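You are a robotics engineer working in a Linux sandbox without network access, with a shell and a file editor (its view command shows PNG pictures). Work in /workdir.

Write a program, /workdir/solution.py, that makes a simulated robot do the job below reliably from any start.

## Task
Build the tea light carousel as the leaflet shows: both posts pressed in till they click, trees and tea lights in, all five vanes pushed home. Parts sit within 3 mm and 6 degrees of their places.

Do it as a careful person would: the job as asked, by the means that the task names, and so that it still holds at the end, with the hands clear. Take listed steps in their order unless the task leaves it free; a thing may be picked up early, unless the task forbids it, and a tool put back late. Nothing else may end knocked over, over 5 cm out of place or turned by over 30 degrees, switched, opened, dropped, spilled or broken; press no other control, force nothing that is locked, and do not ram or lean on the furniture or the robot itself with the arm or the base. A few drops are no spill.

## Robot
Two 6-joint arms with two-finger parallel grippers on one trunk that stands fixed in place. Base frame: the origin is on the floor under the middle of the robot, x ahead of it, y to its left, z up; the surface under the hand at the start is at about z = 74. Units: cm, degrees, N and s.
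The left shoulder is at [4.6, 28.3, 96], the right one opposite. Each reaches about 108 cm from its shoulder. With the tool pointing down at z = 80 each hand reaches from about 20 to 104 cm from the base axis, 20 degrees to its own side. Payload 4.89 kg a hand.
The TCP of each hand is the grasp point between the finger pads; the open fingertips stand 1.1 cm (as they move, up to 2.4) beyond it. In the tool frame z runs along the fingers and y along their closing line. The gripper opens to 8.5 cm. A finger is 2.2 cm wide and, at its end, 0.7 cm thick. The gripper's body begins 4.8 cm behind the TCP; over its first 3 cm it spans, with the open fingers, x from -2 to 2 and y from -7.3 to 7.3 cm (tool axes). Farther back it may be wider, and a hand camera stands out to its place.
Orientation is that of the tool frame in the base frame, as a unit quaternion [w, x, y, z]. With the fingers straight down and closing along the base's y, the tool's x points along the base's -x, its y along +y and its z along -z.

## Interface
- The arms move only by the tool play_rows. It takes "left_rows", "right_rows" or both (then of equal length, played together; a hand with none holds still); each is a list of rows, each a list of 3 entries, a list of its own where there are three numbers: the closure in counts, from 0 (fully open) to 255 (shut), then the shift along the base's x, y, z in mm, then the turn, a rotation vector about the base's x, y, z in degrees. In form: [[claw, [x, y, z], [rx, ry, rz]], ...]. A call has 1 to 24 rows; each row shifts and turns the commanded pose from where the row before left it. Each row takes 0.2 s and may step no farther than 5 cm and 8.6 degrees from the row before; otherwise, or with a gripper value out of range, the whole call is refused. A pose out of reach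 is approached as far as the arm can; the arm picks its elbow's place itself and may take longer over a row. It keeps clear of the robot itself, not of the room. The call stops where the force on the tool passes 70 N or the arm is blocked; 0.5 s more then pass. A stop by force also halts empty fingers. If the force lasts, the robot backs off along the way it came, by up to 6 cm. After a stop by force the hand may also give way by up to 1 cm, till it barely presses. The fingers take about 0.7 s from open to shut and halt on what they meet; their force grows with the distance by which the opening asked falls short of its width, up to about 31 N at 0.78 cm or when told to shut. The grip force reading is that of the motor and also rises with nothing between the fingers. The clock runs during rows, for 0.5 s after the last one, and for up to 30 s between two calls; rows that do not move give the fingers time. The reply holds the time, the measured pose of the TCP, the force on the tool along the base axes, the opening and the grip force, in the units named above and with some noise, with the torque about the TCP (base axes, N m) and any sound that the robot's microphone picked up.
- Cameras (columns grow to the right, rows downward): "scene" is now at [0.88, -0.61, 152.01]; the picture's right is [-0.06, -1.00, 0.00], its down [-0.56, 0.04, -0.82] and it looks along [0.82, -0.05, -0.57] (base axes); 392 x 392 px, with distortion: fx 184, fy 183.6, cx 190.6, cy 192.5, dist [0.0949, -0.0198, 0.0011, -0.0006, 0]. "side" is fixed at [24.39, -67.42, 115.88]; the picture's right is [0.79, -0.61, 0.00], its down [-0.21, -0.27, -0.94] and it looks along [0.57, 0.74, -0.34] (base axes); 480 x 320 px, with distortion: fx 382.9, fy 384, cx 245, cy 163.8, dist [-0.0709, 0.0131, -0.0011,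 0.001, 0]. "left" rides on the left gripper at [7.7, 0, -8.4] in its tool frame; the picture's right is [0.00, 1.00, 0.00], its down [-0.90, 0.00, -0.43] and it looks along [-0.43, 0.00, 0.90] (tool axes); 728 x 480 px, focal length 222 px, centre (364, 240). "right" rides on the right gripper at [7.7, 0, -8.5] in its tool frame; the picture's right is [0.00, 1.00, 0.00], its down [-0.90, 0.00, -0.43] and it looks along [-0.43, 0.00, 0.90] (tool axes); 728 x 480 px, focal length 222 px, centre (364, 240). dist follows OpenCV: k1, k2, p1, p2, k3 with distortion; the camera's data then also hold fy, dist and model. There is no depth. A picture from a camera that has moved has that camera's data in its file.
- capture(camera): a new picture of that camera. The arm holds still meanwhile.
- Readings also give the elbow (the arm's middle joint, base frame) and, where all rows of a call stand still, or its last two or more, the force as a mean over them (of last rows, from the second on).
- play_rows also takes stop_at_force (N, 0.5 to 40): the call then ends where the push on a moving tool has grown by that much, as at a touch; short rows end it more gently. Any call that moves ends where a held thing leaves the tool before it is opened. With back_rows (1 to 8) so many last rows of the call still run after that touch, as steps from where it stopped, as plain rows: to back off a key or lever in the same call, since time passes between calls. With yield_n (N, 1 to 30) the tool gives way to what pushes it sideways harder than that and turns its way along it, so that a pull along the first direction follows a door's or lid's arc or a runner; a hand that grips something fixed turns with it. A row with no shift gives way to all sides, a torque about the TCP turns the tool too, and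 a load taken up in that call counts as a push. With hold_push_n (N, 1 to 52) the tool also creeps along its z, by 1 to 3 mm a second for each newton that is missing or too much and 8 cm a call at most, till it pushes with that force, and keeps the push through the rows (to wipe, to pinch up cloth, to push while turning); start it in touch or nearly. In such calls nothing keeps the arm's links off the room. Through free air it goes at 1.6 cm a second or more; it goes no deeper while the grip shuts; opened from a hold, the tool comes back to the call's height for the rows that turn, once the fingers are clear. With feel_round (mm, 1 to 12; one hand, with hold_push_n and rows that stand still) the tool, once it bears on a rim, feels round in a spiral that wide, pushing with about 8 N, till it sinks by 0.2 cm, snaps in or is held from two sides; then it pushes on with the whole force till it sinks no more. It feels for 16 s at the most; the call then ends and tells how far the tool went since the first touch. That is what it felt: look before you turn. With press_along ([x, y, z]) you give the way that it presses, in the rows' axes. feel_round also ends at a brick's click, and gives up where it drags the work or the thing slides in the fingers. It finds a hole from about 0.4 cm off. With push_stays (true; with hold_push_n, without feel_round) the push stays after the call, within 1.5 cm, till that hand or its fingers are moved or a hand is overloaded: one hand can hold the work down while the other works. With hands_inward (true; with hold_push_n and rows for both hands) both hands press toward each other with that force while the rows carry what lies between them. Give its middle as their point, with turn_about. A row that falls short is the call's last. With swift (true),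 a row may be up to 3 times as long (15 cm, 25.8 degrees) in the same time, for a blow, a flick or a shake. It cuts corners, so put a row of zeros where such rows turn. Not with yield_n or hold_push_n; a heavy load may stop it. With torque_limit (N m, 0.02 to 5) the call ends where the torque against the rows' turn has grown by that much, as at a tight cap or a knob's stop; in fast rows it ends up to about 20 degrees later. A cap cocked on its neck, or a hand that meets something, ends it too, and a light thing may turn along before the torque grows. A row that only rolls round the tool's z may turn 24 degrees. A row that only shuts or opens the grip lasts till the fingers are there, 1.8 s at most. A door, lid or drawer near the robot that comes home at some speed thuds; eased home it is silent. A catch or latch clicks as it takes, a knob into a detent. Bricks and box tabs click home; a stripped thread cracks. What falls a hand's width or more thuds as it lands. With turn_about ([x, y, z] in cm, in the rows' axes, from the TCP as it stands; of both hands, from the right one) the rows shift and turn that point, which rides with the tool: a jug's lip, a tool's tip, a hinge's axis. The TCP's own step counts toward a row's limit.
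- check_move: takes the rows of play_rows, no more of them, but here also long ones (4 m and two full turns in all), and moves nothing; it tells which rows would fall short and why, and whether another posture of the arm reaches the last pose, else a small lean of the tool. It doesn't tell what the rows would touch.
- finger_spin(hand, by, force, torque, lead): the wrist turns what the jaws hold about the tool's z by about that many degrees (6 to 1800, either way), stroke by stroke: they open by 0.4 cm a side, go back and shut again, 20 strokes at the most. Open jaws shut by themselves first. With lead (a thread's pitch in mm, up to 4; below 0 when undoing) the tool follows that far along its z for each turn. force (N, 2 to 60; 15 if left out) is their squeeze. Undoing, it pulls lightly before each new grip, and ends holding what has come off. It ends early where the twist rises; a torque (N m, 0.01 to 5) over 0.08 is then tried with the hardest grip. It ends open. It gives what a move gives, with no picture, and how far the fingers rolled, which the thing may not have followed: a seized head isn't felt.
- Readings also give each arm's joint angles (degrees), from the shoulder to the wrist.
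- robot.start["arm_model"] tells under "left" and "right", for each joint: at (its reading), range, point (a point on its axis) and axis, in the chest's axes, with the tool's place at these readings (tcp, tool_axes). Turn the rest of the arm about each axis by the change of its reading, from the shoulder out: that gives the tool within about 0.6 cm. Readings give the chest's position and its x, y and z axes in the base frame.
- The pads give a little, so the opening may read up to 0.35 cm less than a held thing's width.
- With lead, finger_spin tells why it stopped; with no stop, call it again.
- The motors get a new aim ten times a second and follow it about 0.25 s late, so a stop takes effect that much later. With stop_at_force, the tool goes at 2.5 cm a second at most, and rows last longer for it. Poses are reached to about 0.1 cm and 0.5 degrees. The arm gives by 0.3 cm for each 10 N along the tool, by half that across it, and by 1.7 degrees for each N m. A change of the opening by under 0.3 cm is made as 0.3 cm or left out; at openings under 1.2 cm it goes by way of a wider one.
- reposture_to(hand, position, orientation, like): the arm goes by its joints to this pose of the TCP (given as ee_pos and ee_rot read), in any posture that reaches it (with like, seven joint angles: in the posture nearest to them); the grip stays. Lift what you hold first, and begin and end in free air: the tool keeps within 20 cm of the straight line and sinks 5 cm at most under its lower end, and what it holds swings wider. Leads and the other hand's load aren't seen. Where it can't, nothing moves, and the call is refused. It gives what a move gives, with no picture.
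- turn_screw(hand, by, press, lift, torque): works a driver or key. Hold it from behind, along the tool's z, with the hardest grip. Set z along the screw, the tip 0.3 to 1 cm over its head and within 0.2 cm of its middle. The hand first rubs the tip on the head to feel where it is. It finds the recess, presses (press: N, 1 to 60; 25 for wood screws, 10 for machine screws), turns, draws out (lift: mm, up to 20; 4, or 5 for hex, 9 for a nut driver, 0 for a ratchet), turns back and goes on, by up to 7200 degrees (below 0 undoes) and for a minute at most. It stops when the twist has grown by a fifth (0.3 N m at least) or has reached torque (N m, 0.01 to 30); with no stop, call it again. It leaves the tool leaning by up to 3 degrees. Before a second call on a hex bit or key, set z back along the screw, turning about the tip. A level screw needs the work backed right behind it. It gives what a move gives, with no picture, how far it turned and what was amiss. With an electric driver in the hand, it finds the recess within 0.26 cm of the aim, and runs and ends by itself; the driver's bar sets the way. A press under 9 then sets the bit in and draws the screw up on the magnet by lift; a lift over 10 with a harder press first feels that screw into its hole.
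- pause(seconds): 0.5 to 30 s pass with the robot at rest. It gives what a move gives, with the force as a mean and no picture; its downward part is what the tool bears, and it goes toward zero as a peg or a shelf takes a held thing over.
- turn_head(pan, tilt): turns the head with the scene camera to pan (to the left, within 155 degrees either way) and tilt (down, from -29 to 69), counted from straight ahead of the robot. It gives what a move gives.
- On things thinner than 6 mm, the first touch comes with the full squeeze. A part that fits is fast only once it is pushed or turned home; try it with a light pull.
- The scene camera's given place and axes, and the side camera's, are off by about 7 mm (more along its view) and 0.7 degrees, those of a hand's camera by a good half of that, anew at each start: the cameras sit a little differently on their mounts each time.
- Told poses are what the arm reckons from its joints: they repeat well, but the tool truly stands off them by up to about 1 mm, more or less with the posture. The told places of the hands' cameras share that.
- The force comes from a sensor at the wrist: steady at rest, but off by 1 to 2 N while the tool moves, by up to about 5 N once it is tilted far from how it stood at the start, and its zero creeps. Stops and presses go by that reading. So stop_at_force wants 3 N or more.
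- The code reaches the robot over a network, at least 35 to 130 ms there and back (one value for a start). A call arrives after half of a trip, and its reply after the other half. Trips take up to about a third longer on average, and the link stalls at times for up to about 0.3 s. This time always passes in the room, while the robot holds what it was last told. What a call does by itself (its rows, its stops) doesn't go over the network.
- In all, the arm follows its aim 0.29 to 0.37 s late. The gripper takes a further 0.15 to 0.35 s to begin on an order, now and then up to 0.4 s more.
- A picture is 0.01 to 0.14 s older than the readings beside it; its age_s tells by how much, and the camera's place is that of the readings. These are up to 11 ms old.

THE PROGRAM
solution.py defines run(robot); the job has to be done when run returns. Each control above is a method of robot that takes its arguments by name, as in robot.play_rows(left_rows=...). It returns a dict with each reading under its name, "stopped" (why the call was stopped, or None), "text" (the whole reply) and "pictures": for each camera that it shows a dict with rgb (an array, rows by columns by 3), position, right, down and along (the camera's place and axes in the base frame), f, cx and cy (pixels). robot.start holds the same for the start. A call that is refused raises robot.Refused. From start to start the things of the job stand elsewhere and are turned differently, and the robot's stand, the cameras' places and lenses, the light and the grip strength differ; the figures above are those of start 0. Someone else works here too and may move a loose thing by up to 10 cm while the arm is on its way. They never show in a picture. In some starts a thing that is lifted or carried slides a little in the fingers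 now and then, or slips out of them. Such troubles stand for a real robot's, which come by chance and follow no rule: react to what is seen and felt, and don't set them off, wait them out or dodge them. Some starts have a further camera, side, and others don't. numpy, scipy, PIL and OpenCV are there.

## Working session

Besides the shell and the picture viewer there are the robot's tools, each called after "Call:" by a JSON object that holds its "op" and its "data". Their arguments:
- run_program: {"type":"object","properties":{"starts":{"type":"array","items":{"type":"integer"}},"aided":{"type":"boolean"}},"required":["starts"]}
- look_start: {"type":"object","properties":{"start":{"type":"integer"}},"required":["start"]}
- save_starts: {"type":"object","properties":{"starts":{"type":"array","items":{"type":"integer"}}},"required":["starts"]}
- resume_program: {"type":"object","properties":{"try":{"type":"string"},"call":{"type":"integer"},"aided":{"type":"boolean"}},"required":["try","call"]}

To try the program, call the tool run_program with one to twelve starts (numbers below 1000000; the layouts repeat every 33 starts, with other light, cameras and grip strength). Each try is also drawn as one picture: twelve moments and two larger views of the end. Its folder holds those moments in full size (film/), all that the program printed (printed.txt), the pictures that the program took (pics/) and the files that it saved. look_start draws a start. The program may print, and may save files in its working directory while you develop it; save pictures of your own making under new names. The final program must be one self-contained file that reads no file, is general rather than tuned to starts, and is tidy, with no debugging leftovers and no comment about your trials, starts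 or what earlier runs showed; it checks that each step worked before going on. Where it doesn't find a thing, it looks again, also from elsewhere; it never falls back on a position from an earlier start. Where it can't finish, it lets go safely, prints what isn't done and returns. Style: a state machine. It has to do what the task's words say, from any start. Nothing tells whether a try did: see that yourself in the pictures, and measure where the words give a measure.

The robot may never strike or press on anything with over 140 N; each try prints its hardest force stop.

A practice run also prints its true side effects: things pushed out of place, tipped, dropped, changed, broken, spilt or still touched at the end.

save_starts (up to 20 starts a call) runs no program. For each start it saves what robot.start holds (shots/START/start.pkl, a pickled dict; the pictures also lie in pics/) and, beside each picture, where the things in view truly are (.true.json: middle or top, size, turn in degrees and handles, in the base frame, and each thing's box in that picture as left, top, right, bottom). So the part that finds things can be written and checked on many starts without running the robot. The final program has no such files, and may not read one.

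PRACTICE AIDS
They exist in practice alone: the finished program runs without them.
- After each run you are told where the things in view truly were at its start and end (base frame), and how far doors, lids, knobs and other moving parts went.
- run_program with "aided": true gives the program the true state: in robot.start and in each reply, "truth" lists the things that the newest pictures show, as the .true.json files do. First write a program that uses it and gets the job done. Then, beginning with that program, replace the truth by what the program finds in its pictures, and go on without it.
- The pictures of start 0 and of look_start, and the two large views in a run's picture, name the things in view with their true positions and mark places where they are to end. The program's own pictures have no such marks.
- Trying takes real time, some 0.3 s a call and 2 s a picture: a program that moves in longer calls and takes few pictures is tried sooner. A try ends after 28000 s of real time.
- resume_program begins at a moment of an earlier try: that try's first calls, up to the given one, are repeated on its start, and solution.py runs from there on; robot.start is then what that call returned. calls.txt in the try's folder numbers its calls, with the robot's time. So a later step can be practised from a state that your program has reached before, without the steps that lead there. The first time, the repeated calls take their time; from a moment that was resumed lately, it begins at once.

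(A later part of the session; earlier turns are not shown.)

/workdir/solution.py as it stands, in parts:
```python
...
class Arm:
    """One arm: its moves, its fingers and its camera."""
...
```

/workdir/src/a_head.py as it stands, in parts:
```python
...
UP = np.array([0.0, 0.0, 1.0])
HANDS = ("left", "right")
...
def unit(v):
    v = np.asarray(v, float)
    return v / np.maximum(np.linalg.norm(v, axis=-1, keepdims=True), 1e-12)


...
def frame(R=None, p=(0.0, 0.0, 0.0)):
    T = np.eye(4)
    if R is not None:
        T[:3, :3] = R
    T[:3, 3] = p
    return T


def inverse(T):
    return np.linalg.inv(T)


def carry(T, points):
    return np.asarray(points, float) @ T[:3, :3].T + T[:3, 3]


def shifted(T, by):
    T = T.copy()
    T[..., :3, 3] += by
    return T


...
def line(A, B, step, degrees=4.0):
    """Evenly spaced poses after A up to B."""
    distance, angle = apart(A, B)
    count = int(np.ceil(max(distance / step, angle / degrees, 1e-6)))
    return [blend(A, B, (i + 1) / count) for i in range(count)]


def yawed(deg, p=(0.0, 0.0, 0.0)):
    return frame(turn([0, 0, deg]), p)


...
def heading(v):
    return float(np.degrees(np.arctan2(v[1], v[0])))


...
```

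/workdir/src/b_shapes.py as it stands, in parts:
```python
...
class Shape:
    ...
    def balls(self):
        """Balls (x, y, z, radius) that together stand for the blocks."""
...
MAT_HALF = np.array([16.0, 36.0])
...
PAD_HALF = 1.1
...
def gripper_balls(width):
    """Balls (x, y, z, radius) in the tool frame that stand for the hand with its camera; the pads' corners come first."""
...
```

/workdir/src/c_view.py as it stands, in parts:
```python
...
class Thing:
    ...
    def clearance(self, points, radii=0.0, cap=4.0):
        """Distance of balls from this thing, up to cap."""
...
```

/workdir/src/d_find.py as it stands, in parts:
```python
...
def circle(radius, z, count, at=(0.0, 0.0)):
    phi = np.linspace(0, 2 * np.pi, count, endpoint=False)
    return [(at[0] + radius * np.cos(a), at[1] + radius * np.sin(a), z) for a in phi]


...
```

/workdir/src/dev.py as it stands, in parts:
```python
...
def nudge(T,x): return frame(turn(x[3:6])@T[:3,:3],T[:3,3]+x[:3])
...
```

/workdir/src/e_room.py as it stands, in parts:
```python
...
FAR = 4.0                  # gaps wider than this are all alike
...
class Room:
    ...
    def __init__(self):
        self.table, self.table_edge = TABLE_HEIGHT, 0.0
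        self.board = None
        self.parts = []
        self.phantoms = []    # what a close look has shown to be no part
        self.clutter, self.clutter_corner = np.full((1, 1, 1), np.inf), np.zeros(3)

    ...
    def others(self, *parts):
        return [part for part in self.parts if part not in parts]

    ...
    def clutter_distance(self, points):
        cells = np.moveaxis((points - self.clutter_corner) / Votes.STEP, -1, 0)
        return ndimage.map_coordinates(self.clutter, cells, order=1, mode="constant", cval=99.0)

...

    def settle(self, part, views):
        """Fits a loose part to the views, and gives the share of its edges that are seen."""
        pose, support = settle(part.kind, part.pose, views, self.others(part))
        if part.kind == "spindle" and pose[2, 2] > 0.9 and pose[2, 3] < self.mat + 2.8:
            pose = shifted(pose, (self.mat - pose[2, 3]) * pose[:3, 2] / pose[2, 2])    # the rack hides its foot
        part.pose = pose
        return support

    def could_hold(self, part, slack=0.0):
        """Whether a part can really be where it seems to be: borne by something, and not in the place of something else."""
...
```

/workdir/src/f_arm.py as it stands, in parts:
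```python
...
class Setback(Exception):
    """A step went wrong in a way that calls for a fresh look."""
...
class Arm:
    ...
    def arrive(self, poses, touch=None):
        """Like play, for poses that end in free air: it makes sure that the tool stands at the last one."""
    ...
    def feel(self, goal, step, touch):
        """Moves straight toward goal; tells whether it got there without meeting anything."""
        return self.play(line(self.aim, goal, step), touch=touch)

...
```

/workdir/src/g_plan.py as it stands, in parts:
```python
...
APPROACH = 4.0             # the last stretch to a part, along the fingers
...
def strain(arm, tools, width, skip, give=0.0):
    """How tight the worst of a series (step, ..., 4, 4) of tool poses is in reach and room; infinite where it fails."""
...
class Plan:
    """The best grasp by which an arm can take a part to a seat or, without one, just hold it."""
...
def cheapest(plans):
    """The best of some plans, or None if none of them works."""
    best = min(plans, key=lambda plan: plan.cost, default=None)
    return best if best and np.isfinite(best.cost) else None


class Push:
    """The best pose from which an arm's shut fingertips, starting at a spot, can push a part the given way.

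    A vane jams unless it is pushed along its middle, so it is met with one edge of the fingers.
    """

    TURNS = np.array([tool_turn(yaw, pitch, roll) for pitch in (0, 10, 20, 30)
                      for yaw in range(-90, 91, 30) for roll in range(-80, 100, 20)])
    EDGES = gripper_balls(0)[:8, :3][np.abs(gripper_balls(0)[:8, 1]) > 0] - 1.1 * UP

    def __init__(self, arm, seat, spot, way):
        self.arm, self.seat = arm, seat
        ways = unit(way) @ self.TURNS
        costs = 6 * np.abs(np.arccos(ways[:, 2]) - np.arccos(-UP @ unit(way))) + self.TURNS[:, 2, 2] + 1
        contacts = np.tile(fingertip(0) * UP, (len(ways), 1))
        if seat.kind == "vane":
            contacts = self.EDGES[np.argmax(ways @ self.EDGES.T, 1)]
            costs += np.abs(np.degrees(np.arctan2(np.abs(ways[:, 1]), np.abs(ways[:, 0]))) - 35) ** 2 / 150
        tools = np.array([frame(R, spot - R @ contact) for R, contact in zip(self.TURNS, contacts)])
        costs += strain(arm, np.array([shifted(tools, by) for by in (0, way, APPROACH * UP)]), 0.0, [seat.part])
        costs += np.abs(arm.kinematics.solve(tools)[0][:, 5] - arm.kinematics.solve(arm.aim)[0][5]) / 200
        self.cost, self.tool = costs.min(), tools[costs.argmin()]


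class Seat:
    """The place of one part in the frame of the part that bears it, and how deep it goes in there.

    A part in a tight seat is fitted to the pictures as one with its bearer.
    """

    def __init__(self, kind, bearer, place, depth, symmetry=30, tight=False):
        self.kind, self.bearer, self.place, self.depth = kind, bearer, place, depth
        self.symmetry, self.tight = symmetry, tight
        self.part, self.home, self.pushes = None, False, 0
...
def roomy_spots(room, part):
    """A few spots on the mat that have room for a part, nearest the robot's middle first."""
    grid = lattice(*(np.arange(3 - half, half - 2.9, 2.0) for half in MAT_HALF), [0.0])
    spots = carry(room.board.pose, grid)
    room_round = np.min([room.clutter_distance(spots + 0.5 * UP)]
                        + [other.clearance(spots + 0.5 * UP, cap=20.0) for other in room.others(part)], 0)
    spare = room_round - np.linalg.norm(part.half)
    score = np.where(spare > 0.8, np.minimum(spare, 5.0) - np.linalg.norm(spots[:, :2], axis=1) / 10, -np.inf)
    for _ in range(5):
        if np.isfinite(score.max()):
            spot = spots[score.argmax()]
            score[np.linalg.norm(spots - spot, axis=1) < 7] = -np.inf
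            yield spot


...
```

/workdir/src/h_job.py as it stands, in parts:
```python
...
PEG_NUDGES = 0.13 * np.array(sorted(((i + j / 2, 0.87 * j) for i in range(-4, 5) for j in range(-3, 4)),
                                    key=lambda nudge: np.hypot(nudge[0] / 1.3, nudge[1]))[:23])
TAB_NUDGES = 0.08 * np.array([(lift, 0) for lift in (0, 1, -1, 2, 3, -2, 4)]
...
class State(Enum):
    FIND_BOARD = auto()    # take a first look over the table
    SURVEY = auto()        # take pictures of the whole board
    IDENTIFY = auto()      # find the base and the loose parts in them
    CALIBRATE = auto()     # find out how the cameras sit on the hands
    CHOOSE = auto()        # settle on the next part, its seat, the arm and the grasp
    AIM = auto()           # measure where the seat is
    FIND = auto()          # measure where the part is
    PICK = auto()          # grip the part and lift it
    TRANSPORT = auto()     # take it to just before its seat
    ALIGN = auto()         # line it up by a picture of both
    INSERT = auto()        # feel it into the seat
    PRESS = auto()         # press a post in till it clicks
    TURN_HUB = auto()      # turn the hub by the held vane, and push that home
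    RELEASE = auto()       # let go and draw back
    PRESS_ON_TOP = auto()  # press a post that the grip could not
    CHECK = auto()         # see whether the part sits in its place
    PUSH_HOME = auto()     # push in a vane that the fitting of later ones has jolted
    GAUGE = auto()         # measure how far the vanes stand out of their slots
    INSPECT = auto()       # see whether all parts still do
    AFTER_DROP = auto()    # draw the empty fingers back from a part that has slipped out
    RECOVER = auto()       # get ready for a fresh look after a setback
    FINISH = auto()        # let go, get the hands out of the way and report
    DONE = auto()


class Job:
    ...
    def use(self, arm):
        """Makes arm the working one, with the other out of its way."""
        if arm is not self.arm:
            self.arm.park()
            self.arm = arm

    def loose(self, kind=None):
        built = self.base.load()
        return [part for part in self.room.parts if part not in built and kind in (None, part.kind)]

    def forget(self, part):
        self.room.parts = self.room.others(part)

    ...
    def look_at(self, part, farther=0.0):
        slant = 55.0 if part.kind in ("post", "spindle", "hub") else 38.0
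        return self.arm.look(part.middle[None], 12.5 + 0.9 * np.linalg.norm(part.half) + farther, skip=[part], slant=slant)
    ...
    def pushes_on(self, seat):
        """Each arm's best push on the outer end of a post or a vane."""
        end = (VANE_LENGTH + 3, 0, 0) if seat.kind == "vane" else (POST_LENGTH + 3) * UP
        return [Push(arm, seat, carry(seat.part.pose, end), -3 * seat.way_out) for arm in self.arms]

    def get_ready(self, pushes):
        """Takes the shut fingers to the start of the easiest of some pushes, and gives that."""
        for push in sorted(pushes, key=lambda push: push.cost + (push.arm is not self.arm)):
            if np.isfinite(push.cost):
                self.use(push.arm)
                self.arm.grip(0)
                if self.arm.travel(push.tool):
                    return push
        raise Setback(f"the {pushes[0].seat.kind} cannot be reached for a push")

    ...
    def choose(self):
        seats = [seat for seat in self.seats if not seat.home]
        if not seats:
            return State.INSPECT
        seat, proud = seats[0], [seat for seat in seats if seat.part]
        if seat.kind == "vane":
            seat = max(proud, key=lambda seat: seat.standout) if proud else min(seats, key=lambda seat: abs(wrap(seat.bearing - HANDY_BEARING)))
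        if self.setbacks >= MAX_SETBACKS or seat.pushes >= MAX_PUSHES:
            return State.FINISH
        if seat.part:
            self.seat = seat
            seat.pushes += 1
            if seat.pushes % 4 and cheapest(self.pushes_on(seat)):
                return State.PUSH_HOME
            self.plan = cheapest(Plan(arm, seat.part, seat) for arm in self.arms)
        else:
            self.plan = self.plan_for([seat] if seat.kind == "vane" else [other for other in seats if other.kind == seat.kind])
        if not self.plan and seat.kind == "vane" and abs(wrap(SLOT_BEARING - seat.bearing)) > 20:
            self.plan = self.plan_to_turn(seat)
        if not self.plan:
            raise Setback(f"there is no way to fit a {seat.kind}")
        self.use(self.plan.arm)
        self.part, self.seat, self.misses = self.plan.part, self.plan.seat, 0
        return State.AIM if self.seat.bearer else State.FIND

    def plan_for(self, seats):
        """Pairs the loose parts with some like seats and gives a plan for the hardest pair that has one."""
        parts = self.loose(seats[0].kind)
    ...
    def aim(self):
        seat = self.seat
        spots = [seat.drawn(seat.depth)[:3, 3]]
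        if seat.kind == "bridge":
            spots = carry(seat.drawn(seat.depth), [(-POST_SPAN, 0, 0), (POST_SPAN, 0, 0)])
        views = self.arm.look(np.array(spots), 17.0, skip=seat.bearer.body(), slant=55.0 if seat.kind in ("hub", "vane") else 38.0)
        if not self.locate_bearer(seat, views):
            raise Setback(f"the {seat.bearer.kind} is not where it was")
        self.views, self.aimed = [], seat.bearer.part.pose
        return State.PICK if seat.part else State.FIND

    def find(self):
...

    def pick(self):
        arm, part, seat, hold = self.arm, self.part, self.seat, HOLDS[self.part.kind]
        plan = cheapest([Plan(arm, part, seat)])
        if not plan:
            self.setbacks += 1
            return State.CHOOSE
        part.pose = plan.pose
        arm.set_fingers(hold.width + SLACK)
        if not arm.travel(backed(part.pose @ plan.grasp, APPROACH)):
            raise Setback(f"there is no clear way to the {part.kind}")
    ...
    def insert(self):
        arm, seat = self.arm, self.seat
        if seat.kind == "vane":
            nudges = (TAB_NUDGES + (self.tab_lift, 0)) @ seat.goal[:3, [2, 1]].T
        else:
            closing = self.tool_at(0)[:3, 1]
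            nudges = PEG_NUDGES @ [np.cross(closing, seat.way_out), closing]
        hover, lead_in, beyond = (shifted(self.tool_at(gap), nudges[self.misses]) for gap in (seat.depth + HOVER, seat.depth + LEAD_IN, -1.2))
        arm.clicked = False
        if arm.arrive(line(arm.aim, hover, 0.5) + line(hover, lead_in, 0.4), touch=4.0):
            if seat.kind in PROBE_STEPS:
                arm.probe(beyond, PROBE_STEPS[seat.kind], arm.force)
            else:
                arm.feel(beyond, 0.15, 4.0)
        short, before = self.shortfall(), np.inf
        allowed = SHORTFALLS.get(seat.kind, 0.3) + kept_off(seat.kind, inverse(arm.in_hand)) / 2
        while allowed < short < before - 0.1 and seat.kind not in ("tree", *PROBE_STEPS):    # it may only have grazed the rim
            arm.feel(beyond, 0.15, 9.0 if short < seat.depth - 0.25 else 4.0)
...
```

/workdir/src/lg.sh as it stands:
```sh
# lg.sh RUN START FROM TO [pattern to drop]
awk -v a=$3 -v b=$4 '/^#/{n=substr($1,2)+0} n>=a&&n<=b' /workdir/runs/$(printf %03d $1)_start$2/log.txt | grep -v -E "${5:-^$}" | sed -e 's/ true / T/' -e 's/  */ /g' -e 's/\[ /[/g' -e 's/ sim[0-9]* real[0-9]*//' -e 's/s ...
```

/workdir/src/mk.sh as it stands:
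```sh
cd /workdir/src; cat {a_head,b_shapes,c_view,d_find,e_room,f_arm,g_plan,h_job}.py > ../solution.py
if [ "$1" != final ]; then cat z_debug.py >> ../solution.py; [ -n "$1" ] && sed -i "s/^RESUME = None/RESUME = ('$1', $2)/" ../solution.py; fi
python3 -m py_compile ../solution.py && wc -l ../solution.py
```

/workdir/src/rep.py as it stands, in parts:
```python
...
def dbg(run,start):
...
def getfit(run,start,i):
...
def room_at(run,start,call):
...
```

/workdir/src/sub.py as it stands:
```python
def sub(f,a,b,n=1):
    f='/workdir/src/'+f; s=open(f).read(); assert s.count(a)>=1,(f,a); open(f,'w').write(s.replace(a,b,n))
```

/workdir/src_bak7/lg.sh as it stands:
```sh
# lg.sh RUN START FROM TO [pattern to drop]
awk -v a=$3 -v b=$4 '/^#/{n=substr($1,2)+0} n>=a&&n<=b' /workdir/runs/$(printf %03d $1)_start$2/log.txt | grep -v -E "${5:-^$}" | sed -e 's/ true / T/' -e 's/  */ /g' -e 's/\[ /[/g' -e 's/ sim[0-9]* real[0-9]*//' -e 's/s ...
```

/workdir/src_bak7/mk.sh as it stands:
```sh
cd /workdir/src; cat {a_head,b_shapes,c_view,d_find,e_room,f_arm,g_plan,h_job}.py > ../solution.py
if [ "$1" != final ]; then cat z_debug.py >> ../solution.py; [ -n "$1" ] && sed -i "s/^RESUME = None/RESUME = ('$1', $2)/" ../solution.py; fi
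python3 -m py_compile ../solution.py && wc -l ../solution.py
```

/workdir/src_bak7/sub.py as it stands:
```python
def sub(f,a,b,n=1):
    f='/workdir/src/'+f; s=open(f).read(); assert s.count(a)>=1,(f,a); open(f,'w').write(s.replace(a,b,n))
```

```bash
cd /workdir/src; cat c_view.py
```

```text
# --------------------------------------------------------------------------- pictures and fitting

MOUNT = frame(turn([0, -25.5, 0]) @ turn([0, 0, 90]), (7.68, -0.01, -8.39))
MAT_COLOUR = np.log([90.0, 120.0, 165.0])


def log_colours(rgb):
    return np.log(cv2.GaussianBlur(rgb.astype(np.float32), (0, 0), 0.7) + 6)


def bluish(logs):
    return (logs[..., 2] - logs[..., 0] > 0.3) & (logs[..., 2] - logs[..., 1] > 0.08)


class Eye:
    """What is known about one hand's camera: its pose in the tool frame and its colour cast."""

    def __init__(self):
        self.mount = MOUNT.copy()
        self.cast = np.zeros(3)

    def balance(self, views):
        """Takes the colour cast from the blue mat."""
        logs = np.array([log_colours(view.rgb)[::3, ::3] for view in views]).reshape(-1, 3)
        mat = logs[bluish(logs) & (logs[:, 2] > 4.3)]
        if len(mat) > 500:
            self.cast = np.median(mat, 0) - MAT_COLOUR


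class View:
    """One picture of a hand camera."""

    def __init__(self, picture, eye, width):
        axes = np.column_stack([picture[axis] for axis in ("right", "down", "along")])
        camera = frame(Rotation.from_matrix(axes).as_matrix(), picture["position"])
        self.eye, self.tool, self.width = eye, camera @ inverse(MOUNT), width
        self.f, self.centre = picture["f"], np.array([picture["cx"], picture["cy"]]) - 0.5
        self.rgb = picture["rgb"].astype(np.float32)

    @cached_property
    def paints(self):
        """Each pixel's colour class."""
        red, green, blue = np.moveaxis(log_colours(self.rgb) - self.eye.cast, -1, 0)
        a, b = red - green, blue - green
        rules = {BLUE: (b - a > 0.36) & (b > 0.14),
                 GREEN: (a < -0.17) & (b < -0.04),
                 RED: (a > 0.22) & (b > -0.35 * a),
                 YELLOW: (b < -0.3) & (b < -0.12 - 2.3 * a),
                 BROWN: (a > 0.11 - 0.5 * b) & (a > 0.13),
                 WOOD: (b - a < -0.055) & (green > 4.1),
                 WHITE: green > 4.9}
        paints = np.select(list(rules.values()), list(rules), DULL).astype(np.uint8)
        rows, columns = np.mgrid[0:paints.shape[0]:4, 0:paints.shape[1]:4] + 1.5
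        far = self.pose[:3, 3] + 30 * self.rays(np.column_stack([columns.ravel(), rows.ravel()]))
        hidden = ~self.shows(far).reshape(rows.shape)
        paints[np.kron(hidden, np.ones((4, 4), bool))[:paints.shape[0], :paints.shape[1]]] = UNSEEN
        return paints

    def overlook(self, board, things):
        """Blanks out the board's wooden rim and some known things, so that they don't pass for the spindle."""
        rows, columns = np.nonzero(self.paints == WOOD)
        spots = self.at_height(np.column_stack([columns, rows]), board.pose[2, 3])
        known = np.abs(np.max(np.abs(carry(inverse(board.pose), spots)[:, :2]) - MAT_HALF, 1) - 0.75) < 1.3
        for thing in things:
            known |= thing.clearance(self.at_height(np.column_stack([columns, rows]), thing.middle[2])) < 1.0
        self.paints[rows[known], columns[known]] = UNSEEN

    @property
    def pose(self):
        return self.tool @ self.eye.mount

    def project(self, points):
        local = carry(inverse(self.pose), points)
        return self.centre + self.f * local[..., :2] / np.maximum(local[..., 2:], 1e-3)

    def rays(self, pixels):
        flat = (np.asarray(pixels, float) - self.centre) / self.f
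        return unit(np.concatenate([flat, np.ones_like(flat[..., :1])], -1) @ self.pose[:3, :3].T)

    def at_height(self, pixels, z):
        rays, origin = self.rays(pixels), self.pose[:3, 3]
        return origin + rays * ((z - origin[2]) / np.minimum(rays[..., 2:], -1e-3))

    def frames(self, pixels, border=3):
        size = np.array(self.rgb.shape[1::-1])
        return np.all((pixels >= border) & (pixels < size - border), -1)

    def shows(self, points):
        """Which points lie in the picture and are not behind the fingers."""
        hidden = behind_gripper(self.eye.mount[:3, 3], carry(inverse(self.tool), points), self.width)
        return self.frames(self.project(points)) & ~hidden

    def colours(self, pixels):
        pixels = pixels.astype(np.float32)
        return cv2.remap(self.rgb, pixels[..., 0], pixels[..., 1], cv2.INTER_CUBIC, borderMode=cv2.BORDER_REPLICATE)


class Match:
    """The picture's edges that lie across the edges of a posed shape."""

    def __init__(self, shape, pose, view, span, others=()):
        self.view = view
        points, tangents, outward, kinds = shape.seen_from(carry(inverse(pose), view.pose[:3, 3]))
        world = carry(pose, points)
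        pixels = view.project(world)
        along = view.project(carry(pose, points + 0.01 * tangents)) - pixels
        keep = view.shows(world) & (np.linalg.norm(along, axis=1) > 0.02)
        for other in others:
            keep[keep] = ~other.hides(view.pose[:3, 3], world[keep])
        self.points, self.kinds, pixels, along = points[keep], kinds[keep], pixels[keep], unit(along[keep])
        self.count = len(pixels)
        if not self.count:
            return
        across = along[:, ::-1] * [1, -1]
        out = view.project(carry(pose, self.points + 0.01 * outward[keep])) - pixels
        self.across = across * np.where(np.sum(across * out, 1) < 0, -1, 1)[:, None]
        self.pixels = pixels
        offsets = np.arange(-round(2 * span) - 5, round(2 * span) + 6) * 0.5
        line = pixels[:, None] + offsets[None, :, None] * self.across[:, None]
        profile = np.maximum(sum(view.colours(line + s * along[:, None]) for s in (-0.8, 0.0, 0.8)) / 3, 0)
        slope = np.linalg.norm(ndimage.gaussian_filter1d(profile, 1.0, axis=1, order=1), axis=2)
        before, here, after = slope[:, 4:-6], slope[:, 5:-5], slope[:, 6:-4]
        peak = (here > before) & (here >= after)
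        self.offsets = offsets[5:-5] + 0.25 * (before - after) / np.minimum(before - 2 * here + after, -1e-6) * peak
        inner, outer = (profile[:, :-10] + profile[:, 2:-8]) / 2, (profile[:, 8:-2] + profile[:, 10:]) / 2
        light_in, light_out = inner.sum(2) + 40, outer.sum(2) + 40
        tint = np.linalg.norm((inner + 13) / light_in[..., None] - (outer + 13) / light_out[..., None], axis=2)
        step = np.log(light_out / light_in)
        kind = self.kinds[:, None]
        strength = np.where(kind == HOLE, 1.6 * np.maximum(-step, 0) + 2 * tint * (step < 0),
                            6 * tint + np.where(kind == CREASE, 1.2, 0.5) * np.abs(step))
        sharp = np.clip(here / (0.1 * np.linalg.norm(outer - inner, axis=2) + 1), 0, 1) ** 2
        self.strength = peak * sharp * np.tanh(strength) ** 2 * view.frames(line[:, 5:-5], 1)

    def residuals(self, pose, sigma):
        """For each sample: how far its likeliest edge lies, the weight of that, and the sample in camera axes."""
        world = carry(pose, self.points)
        gaps = self.offsets - np.sum((self.view.project(world) - self.pixels) * self.across, 1)[:, None]
        likely = self.strength * np.exp(-0.5 * (gaps / sigma) ** 2)
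        best = likely.argmax(1)[:, None]
        weight = np.take_along_axis(likely, best, 1)[:, 0]
        local = carry(inverse(self.view.pose), world)
        slope = np.column_stack([self.across, -np.sum(self.across * local[:, :2], 1) / local[:, 2]])
        return np.take_along_axis(gaps, best, 1)[:, 0], weight / (weight + 0.08), local, slope * self.view.f / local[:, 2:]


class Thing:
    """A shape at a pose."""

    def __init__(self, kind, pose):
        self.kind, self.pose, self.shape = kind, pose, SHAPES[kind]
        low = (self.shape.blocks[:, :3] - self.shape.blocks[:, 3:6] - self.shape.blocks[:, 6:] * [1, 1, 0]).min(0)
        high = (self.shape.blocks[:, :3] + self.shape.blocks[:, 3:6] + self.shape.blocks[:, 6:] * [1, 1, 0]).max(0)
        self.centre, self.half = (low + high) / 2, (high - low) / 2

    @property
    def middle(self):
        return carry(self.pose, self.centre)

    @property
    def tilt(self):
        return angle_between(self.pose[:3, 2], UP)

    def clearance(self, points, radii=0.0, cap=4.0):
        """Distance of balls from this thing, up to cap."""
        local = carry(inverse(self.pose), points)
        radii = np.broadcast_to(radii, local.shape[:-1])
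        near = (np.abs(local - self.centre) - self.half).max(-1) < cap + radii
        gaps = np.full(near.shape, cap)
        gaps[near] = np.minimum(self.shape.distance(local[near]) - radii[near], cap)
        return gaps

    def hides(self, eye, points):
        """Which points this thing hides from eye."""
        sight = unit(eye - points)
        radius = np.linalg.norm(self.half)
        depth = np.sum((self.middle - points) * sight, 1)
        hidden = (np.linalg.norm(self.middle - points - depth[:, None] * sight, axis=1) < radius) & (depth > -radius)
        steps = np.maximum(depth[hidden, None] + np.arange(-radius, radius, 0.2), 0.15)
        rays = points[hidden, None] + steps[..., None] * sight[hidden, None]
        hidden[hidden] = (self.clearance(rays, cap=0.2) < 0.02).any(1)
        return hidden


class Group:
    """Things that are fitted as one shape; their poses are given in the group's frame."""

    is_round = False

    def __init__(self, members):
        self.members = members

    def seen_from(self, eye):
        found = []
        for thing in self.members:
            points, tangents, outward, kinds = thing.shape.seen_from(carry(inverse(thing.pose), eye))
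            points, R = carry(thing.pose, points), thing.pose[:3, :3]
            keep = np.ones(len(points), bool)
            for other in self.members:
                if other is not thing:
                    keep[keep] = ~other.hides(eye, points[keep])
            found.append((points[keep], tangents[keep] @ R.T, outward[keep] @ R.T, kinds[keep]))
        return [np.concatenate(column) for column in zip(*found)]


FINE = (2.0, 1.3, 0.9, 0.7)
WIDE = (6.0, 4.0, 3.0) + FINE
PIXEL_NOISE = 1.5


def nudged(pose, step):
    """The pose shifted by step[:3] and turned about its origin by step[3:]."""
    return frame(turn(step[3:6]) @ pose[:3, :3], pose[:3, 3] + step[:3])


def leeway(shift, tilt, spin=None, axes=None):
    """How far a pose may be off, in cm and degrees along the given axes, as an information matrix."""
    sigmas = np.concatenate([np.broadcast_to(shift, 3), np.broadcast_to(tilt, 2), [np.max(tilt) if spin is None else spin]])
    both = np.kron(np.eye(2), np.eye(3) if axes is None else axes[:3, :3])
    return both @ np.diag(sigmas ** -2.0) @ both.T


def equations(match, pose, sigma):
    """Weighted pixel gaps, and their slopes by the pose and by the camera's mount."""
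    gaps, weights, local, slope = match.residuals(pose, sigma)
    root = np.sqrt(weights) / max(PIXEL_NOISE, sigma)
    world = slope @ match.view.pose[:3, :3].T
    by_pose = np.hstack([world, np.radians(np.cross(match.points @ pose[:3, :3].T, world))])
    by_mount = -np.hstack([slope, np.radians(np.cross(local, slope))])
    return gaps * root, by_pose * root[:, None], by_mount * root[:, None]


def fit(shape, guess, views, prior, sigmas=FINE, others=(), start=None):
    """The pose near guess at which the shape's edges best meet those in the views, and the share that does."""
    pose = guess if start is None else start
    if shape.is_round:    # its turn about its own axis cannot be seen
        prior = prior + leeway(np.inf, np.inf, 0.1, guess)
    for sigma in sigmas:
        matches = [m for m in (Match(shape, pose, view, 2.5 * sigma + 1, others) for view in views) if m.count]
        if not matches:
            return pose, 0.0
        for _ in range(3):
            off = np.concatenate([guess[:3, 3] - pose[:3, 3], turn_of(guess[:3, :3] @ pose[:3, :3].T)])
            normal, pull = prior.copy(), prior @ off
            for match in matches:
                gaps, slopes, _ = equations(match, pose, sigma)
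                normal += slopes.T @ slopes
                pull += slopes.T @ gaps
            pose = nudged(pose, np.linalg.solve(normal, pull))
    weights = np.concatenate([match.residuals(pose, 0.7)[1] for match in matches])
    return pose, float(weights.sum() / max(len(weights), 25))


def fit_mount(eye, things, views):
    """Finds the camera's mount, together with the poses of level things, from views with different turns."""
    first, guesses = eye.mount.copy(), [thing.pose for thing in things]
    size = 6 * (len(things) + 1)
    for sigma in (7.0, 5.0, 4.0, 3.0, 2.0, 1.5, 1.0, 0.8):
        matches = [(i, Match(thing.shape, thing.pose, view, 2.5 * sigma + 1)) for i, thing in enumerate(things) for view in views]
        for _ in range(3):
            normal, pull = np.zeros((size, size)), np.zeros(size)
            back = inverse(eye.mount) @ first
            offs = [np.concatenate([back[:3, 3], turn_of(back[:3, :3])])]
            offs += [np.concatenate([g[:3, 3] - t.pose[:3, 3], turn_of(g[:3, :3] @ t.pose[:3, :3].T)]) for g, t in zip(guesses, things)]
            for k, off in enumerate(offs):
                prior = leeway(1.0, 0.03, 3.0) if k else leeway(0.6, 0.6)
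                normal[6 * k:6 * k + 6, 6 * k:6 * k + 6] = prior
                pull[6 * k:6 * k + 6] = prior @ off
            for i, match in matches:
                if match.count:
                    gaps, by_pose, by_mount = equations(match, things[i].pose, sigma)
                    slopes = np.zeros((len(gaps), size))
                    slopes[:, :6], slopes[:, 6 * i + 6:6 * i + 12] = by_mount, by_pose
                    normal += slopes.T @ slopes
                    pull += slopes.T @ gaps
            step = np.linalg.solve(normal, pull).reshape(-1, 6)
            eye.mount = eye.mount @ frame(turn(step[0, 3:]), step[0, :3])
            for thing, change in zip(things, step[1:]):
                thing.pose = nudged(thing.pose, change)
    return min(np.mean(match.residuals(things[0].pose, 0.7)[1]) if match.count else 0.0 for i, match in matches if i == 0)
```

```bash
cd /workdir/src; python3 - <<'E'
from sub import sub
sub('e_room.py','''    def settle(self, part, views):''','''    def elbow_room(self, points, part):
        """How far points are from the clutter and from all parts but one."""
        return np.min([self.clutter_distance(points)] + [other.clearance(points, cap=20.0) for other in self.others(part)], 0)

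    def settle(self, part, views):''')
sub('e_room.py','''    # the rack hides its foot
''','''    # the rack hides its foot
        middle = carry(pose, part.centre)
        if part.kind == "vane" and pose[2, 2] > 0.99 and abs(middle[2] - self.mat - part.half[2]) < 0.3:    # flat on the mat
            pose = yawed(heading(pose[:3, 0]), (*middle[:2], self.mat + part.half[2])) @ frame(None, -part.centre)
''')
sub('g_plan.py','''    room_round = np.min([room.clutter_distance(spots + 0.5 * UP)]
                        + [other.clearance(spots + 0.5 * UP, cap=20.0) for other in room.others(part)], 0)
    spare = room_round - np.linalg.norm(part.half)
''','''    spare = room.elbow_room(spots + 0.5 * UP, part) - np.linalg.norm(part.half)
''')
sub('g_plan.py','''    A vane jams unless it is pushed along its middle, so it is met with one edge of the fingers.
''','''    A vane jams in its slot unless it is pushed along its middle, so it is met with one edge of the fingers.
''')
sub('g_plan.py','''    def __init__(self, arm, seat, spot, way):
        self.arm, self.seat = arm, seat
''','''    def __init__(self, arm, part, spot, way, by_edge=False):
        self.arm, self.part, self.way = arm, part, way
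''')
sub('g_plan.py','''        if seat.kind == "vane":
            contacts = self.EDGES[np.argmax(ways @ self.EDGES.T, 1)]
            costs += np.abs(np.degrees(np.arctan2(np.abs(ways[:, 1]), np.abs(ways[:, 0]))) - 35) ** 2 / 150
''','''        if by_edge:
            contacts = self.EDGES[np.argmax(ways @ self.EDGES.T, 1)]
            costs += np.abs(np.degrees(np.arctan2(np.abs(ways[:, 1]), np.abs(ways[:, 0]))) - 35) ** 2 / 150
        else:
            costs += 8 * np.abs(ways[:, 0] * ways[:, 1])
''')
sub('g_plan.py','''APPROACH * UP)]), 0.0, [seat.part])''','''APPROACH * UP)]), 0.0, [part])''')
sub('g_plan.py','''class Seat:
''','''def shoves(room, part):
    """Where the shut fingertips can start, and their way from there, to slide a part to more room; the best first."""
    centres, radii = carry(part.pose, part.shape.balls[:, :3]), part.shape.balls[:, 3]
    ways = np.array(circle(3.0, 0, 12) + circle(6.0, 0, 12))
    gaps = room.gaps(centres + np.linspace(0, 1, 9)[:, None, None, None] * ways[:, None], radii, [part])
    before, after = (np.abs(carry(inverse(room.board.pose), part.middle + by)[..., :2]) for by in (0, ways))
    free = np.all(gaps > np.minimum(gaps[:, :1], 0) - 0.15, (0, 1)) & np.all(after <= np.maximum(before, MAT_HALF - 2), 1)
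    gains = np.minimum((room.elbow_room(centres + ways[:, None], part) - radii).min(1), FAR) - np.linalg.norm(ways, axis=1) / 10
    height = np.min(centres[:, 2] - radii) + min(0.4, 0.7 * part.half.min())
    for way in ways[free][np.argsort(-gains[free])]:
        along, across = np.array([unit(way), np.cross(UP, unit(way))]) @ (centres - part.middle).T
        spot = part.middle + (np.min((along - radii)[np.abs(across) < radii + PAD_HALF]) - 1.6) * unit(way)
        yield np.array([*spot[:2], height]), way + 0.7 * unit(way)


class Seat:
''')
sub('h_job.py','''        return [Push(arm, seat, carry(seat.part.pose, end), -3 * seat.way_out) for arm in self.arms]''',
'''        return [Push(arm, seat.part, carry(seat.part.pose, end), -3 * seat.way_out, seat.kind == "vane") for arm in self.arms]''')
sub('h_job.py','''{pushes[0].seat.kind}''','''{pushes[0].part.kind}''')
sub('h_job.py','''        if not self.plan:
            raise Setback(f"there is no way to fit a {seat.kind}")
        self.use(self.plan.arm)
''','''        if not self.plan:
            self.part = next((part for part in self.loose(seat.kind) if not self.can_grip(part)), None)
            if not self.part:
                raise Setback(f"there is no way to fit a {seat.kind}")
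            self.use(min(self.arms, key=lambda arm: np.linalg.norm(arm.kinematics.shoulder - self.part.middle)))
            return State.FIND
        self.use(self.plan.arm)
''')
sub('h_job.py','''                return State.PICK
            if support < 0.35:''','''                return State.PICK if self.plan else State.SHOVE
            if support < 0.35:''')
sub('h_job.py','''    def pick(self):
''','''    def shove(self):
        part, rest = self.part, self.part.pose
        self.setbacks += 1
        if self.can_grip(part):
            return State.CHOOSE
        for spot, way in shoves(self.room, part):
            pushes = [Push(arm, part, spot, way) for arm in self.arms]
            part.pose = shifted(rest, way)
            helps = cheapest(pushes) and self.can_grip(part)
            part.pose = rest
            if helps:
                start, arm = self.get_ready(pushes).tool, self.arm
                arm.feel(shifted(start, way), 0.3, 5.0)
                back = shifted(arm.pose, -0.7 * unit(way))
                part.pose = shifted(rest, (back - start)[:3, 3])
                arm.arrive(line(arm.aim, back, 0.4) + line(back, shifted(back, APPROACH * UP), 1.0))
                self.room.settle(part, self.look_at(part, 3.0))
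                return State.CHOOSE
        raise Setback(f"the {part.kind} cannot be gripped where it lies")

    def pick(self):
''')
sub('h_job.py','''    def forget(self, part):''','''    def can_grip(self, part):
        return bool(cheapest(Plan(arm, part) for arm in self.arms))

    def forget(self, part):''')
sub('h_job.py','''    PICK = auto()  ''','''    SHOVE = auto()         # slide a part that cannot be gripped into the open
    PICK = auto()  ''')
# nudges
sub('h_job.py','''key=lambda nudge: np.hypot(nudge[0] / 1.3, nudge[1]))[:23])''','''key=lambda nudge: np.hypot(nudge[0] / 1.3 - 0.05, nudge[1]))[:23]) + (0.04, 0)''')
sub('h_job.py','''            nudges = PEG_NUDGES @ [np.cross(closing, seat.way_out), closing]
''','''            nudges = PEG_NUDGES @ [np.cross(closing, seat.way_out), closing]
        if seat.kind == "tree" and seat.bearer:    # the hole moves outward as the turntable tips under the push
            nudges += 0.07 * yawed(seat.bearing)[:3, 0]
''')
E
cat > t_shove.py <<'E'
exec(open('/workdir/src/rep.py').read().split("if __name__")[0]+"\n"+"def room_at"+open('/workdir/src/rep.py').read().split("def room_at")[1])
np.set_printoptions(suppress=True, linewidth=200, precision=2)
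D=dbg(45,11); room=room_at(45,11,907)
class R: start=D['start']
arms=[Arm(R,h,room) for h in HANDS]
part=min([p for p in room.parts if p.kind=='vane'],key=lambda p:p.middle[2])
room.settle(part,getfit(45,11,295)['V']); print(part.middle,part.tilt,room.mat)
print('grip',[Plan(a,part).cost for a in arms])
rest=part.pose
for spot,way in shoves(room,part):
    t=time.time(); P=[Push(a,part,spot,way) for a in arms]; part.pose=shifted(rest,way); c=[Plan(a,part).cost for a in arms]; part.pose=rest
    print(spot,way,np.array([p.cost for p in P]),np.array(c),'%.1f'%(time.time()-t))
E
python3 t_shove.py
```

```text
[72.77  1.3  75.03] 0.0 74.88490122075638
grip [inf, inf]
[74.93  5.05 74.99] [-3.35 -5.8   0.  ] [inf inf] [3.12 3.12] 0.4
[75.71  3.   74.99] [-5.8  -3.35  0.  ] [inf inf] [3.12 3.12] 0.4
[76.55  1.3  74.99] [-6.7  0.   0. ] [inf inf] [3.12 3.12] 0.4
[76.7  -0.97 74.99] [-5.8   3.35  0.  ] [inf inf] [3.12 3.12] 0.5
[75.71  3.   74.99] [-3.2  -1.85  0.  ] [inf inf] [3.15 3.15] 0.5
[76.55  1.3  74.99] [-3.7  0.   0. ] [inf inf] [3.14 3.14] 0.5
[72.77  7.29 74.99] [-0.  -6.7  0. ] [inf inf] [3.21 3.21] 0.4
[74.93  5.05 74.99] [-1.85 -3.2   0.  ] [inf inf] [3.25 3.25] 0.5
[76.7  -0.97 74.99] [-3.2   1.85  0.  ] [inf inf] [3.15 3.15] 0.5
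[75.62 -3.64 74.99] [-3.35  5.8   0.  ] [inf inf] [3.13 3.13] 0.4
[72.77  7.29 74.99] [-0.  -3.7  0. ] [inf inf] [inf inf] 0.4
[75.62 -3.64 74.99] [-1.85  3.2   0.  ] [inf inf] [8.24 8.24] 0.4
[69.91  6.23 74.99] [ 1.85 -3.2   0.  ] [2.32 2.08] [inf inf] 0.4
[69.91  6.23 74.99] [ 3.35 -5.8   0.  ] [inf inf] [inf inf] 0.4
```

```bash
cd /workdir/src; python3 - <<'E'
from sub import sub
sub('g_plan.py','''    EDGES = gripper_balls(0)[:8, :3][np.abs(gripper_balls(0)[:8, 1]) > 0] - 1.1 * UP
''','''    CORNERS = gripper_balls(0)[:8, :3][np.abs(gripper_balls(0)[:8, 1]) > 0]
''')
sub('g_plan.py','''            contacts = self.EDGES[np.argmax(ways @ self.EDGES.T, 1)]
''','''            contacts = self.CORNERS[np.argmax(ways @ self.CORNERS.T, 1)] - 1.1 * UP
''')
sub('g_plan.py','''        else:
            costs += 8 * np.abs(ways[:, 0] * ways[:, 1])
''','''        elif not way[2]:
            heights = self.TURNS[:, 2] @ self.CORNERS.T
            lowest = heights < heights.min(1, keepdims=True) + 0.05
            contacts = lowest @ self.CORNERS / lowest.sum(1, keepdims=True)
            costs += 8 * np.abs(ways[:, 0] * ways[:, 1])
''')
sub('g_plan.py','''        costs += strain(arm, np.array([shifted(tools, by) for by in (0, way, APPROACH * UP)]), 0.0, [part])
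''','''        costs += np.maximum(strain(arm, np.array([tools, shifted(tools, APPROACH * UP)]), 0.0, []),
                            strain(arm, shifted(tools, way)[None], 0.0, [part]))
''')
sub('g_plan.py','''    A vane jams in its slot unless it is pushed along its middle, so it is met with one edge of the fingers.
''','''    A vane jams in its slot unless it is pushed along its middle, so it is met with one edge of the fingers.
    A part that slides along the ground is met with their lowest corners.
''')
E
python3 t_shove.py
```

```text
[72.77  1.3  75.03] 0.0 74.88490122075638
grip [inf, inf]
[74.93  5.05 74.99] [-3.35 -5.8   0.  ] [inf inf] [3.12 3.12] 0.6
[75.71  3.   74.99] [-5.8  -3.35  0.  ] [inf inf] [3.12 3.12] 0.6
[76.55  1.3  74.99] [-6.7  0.   0. ] [inf inf] [3.12 3.12] 0.6
[76.7  -0.97 74.99] [-5.8   3.35  0.  ] [inf inf] [3.12 3.12] 0.6
[75.71  3.   74.99] [-3.2  -1.85  0.  ] [inf inf] [3.15 3.15] 0.7
[76.55  1.3  74.99] [-3.7  0.   0. ] [inf inf] [3.14 3.14] 0.7
[72.77  7.29 74.99] [-0.  -6.7  0. ] [2.   1.95] [3.21 3.21] 0.6
[74.93  5.05 74.99] [-1.85 -3.2   0.  ] [inf inf] [3.25 3.25] 0.6
[76.7  -0.97 74.99] [-3.2   1.85  0.  ] [inf inf] [3.15 3.15] 0.7
[75.62 -3.64 74.99] [-3.35  5.8   0.  ] [1.65 1.37] [3.13 3.13] 0.6
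[72.77  7.29 74.99] [-0.  -3.7  0. ] [2.15 2.1 ] [inf inf] 0.6
[75.62 -3.64 74.99] [-1.85  3.2   0.  ] [1.82 1.49] [8.24 8.24] 0.6
[69.91  6.23 74.99] [ 1.85 -3.2   0.  ] [1.38 1.1 ] [inf inf] 0.6
[69.91  6.23 74.99] [ 3.35 -5.8   0.  ] [1.78 1.43] [inf inf] 0.6
```

```bash
cd /workdir/src; python3 - <<'E'
from sub import sub
sub('g_plan.py','''    ways = np.array(circle(3.0, 0, 12) + circle(6.0, 0, 12))
''','''    ways = np.array(circle(3.0, 0, 12) + circle(6.0, 0, 12))
    askew = np.abs(ways[:, 0] * ways[:, 1]) / np.sum(ways ** 2, 1)
    ways = carry(yawed(heading(part.pose[:3, part.half.argmax()])), ways)
''')
sub('g_plan.py','''FAR) - np.linalg.norm(ways, axis=1) / 10
''','''FAR) - 4 * askew
''')
E
python3 t_shove.py | head -8; bash mk.sh 045_start11 907
```

```text
[72.77  1.3  75.03] 0.0 74.88490122075638
grip [inf, inf]
[75.71  2.99 74.99] [-5.81 -3.34  0.  ] [inf inf] [3.12 3.12] 0.5
[75.71  2.99 74.99] [-3.21 -1.85  0.  ] [inf inf] [3.15 3.15] 0.5
[75.61 -3.64 74.99] [-3.34  5.81  0.  ] [1.66 1.38] [3.13 3.13] 0.5
[74.93  5.04 74.99] [-3.36 -5.8   0.  ] [inf inf] [3.12 3.12] 0.6
[76.69 -0.98 74.99] [-5.8   3.36  0.  ] [inf inf] [3.12 3.12] 0.7
[76.55  1.29 74.99] [-6.7   0.01  0.  ] [inf inf] [3.12 3.12] 0.6
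2372 ../solution.py
```

Call:
{"op": "resume_program", "data": {"try": "045_start11", "call": 907, "aided": true}}

```text
start 11: the program ran to its end; ended at 1962 s after 141 calls; force stops 0; side effects: none; picture: runs/046_start11/film.png
truly, at the start (base frame, cm): carousel turntable middle [83.4, 23.7, 76.5], turned 170.0 degrees; wooden tree middle [84.5, 41.5, 77.5], turned -44.0 degrees; beeswax tea light middle [71.2, -12.6, 75.7], turned -57.0 degrees; wooden tree middle [75.8, 30.3, 77.5], turned -48.0 degrees; beeswax tea light middle [83.5, -34.0, 74.8], turned -136.0 degrees; carousel bridge middle [64.3, 10.3, 75.4], turned -79.0 degrees; carousel spindle middle [90.4, 31.0, 82.4], turned -90.0 degrees; carousel hub middle [78.4, -11.5, 75.9], turned -90.0 degrees; carousel vane middle [89.7, -12.5, 75.7], turned 0.0 degrees; carousel vane middle [89.7, -19.5, 75.7], turned 0.0 degrees; carousel vane middle [89.7, -26.5, 75.7], turned 0.0 degrees; carousel vane middle [78.7, -19.5, 75.7], turned 0.0 degrees; carousel vane middle [78.7, -26.5, 75.7], turned 0.0 degrees; carousel post middle [90.4, 38.0, 81.7], turned -90.0 degrees; carousel post middle [90.4, 24.0, 81.7], turned -90.0 degrees; carousel project board middle [80.4, 5.0, 75.1], turned -90.0 degrees
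truly, at the end (base frame, cm): carousel turntable middle [83.9, 5.0, 78.6], turned 90.0 degrees; wooden tree middle [83.9, 2.1, 80.5], turned -74.0 degrees; beeswax tea light middle [90.8, 5.1, 77.7], turned -46.0 degrees; wooden tree middle [83.9, 7.9, 80.5], turned -65.0 degrees; beeswax tea light middle [77.1, 5.0, 77.7], turned -52.0 degrees; carousel bridge middle [84.0, 5.1, 88.4], turned -90.0 degrees; carousel spindle middle [84.0, 5.1, 86.2], turned -166.0 degrees; carousel hub middle [84.2, 5.3, 93.4], turned -161.0 degrees; carousel vane middle [81.0, 9.7, 93.2], turned 125.0 degrees; carousel vane middle [87.4, 9.6, 93.0], turned 53.0 degrees; carousel vane middle [89.3, 3.6, 93.1], turned -19.0 degrees; carousel vane middle [79.1, 3.6, 93.4], turned -162.0 degrees; carousel vane middle [84.2, -0.2, 93.3], turned -91.0 degrees; carousel post middle [83.9, -2.2, 82.4], turned -114.0 degrees; carousel post middle [83.9, 12.2, 82.4], turned -102.0 degrees
TRANSPORT: there is no clear way for the vane
the carousel is built
calls 1048 sim 1962 real 2478
```

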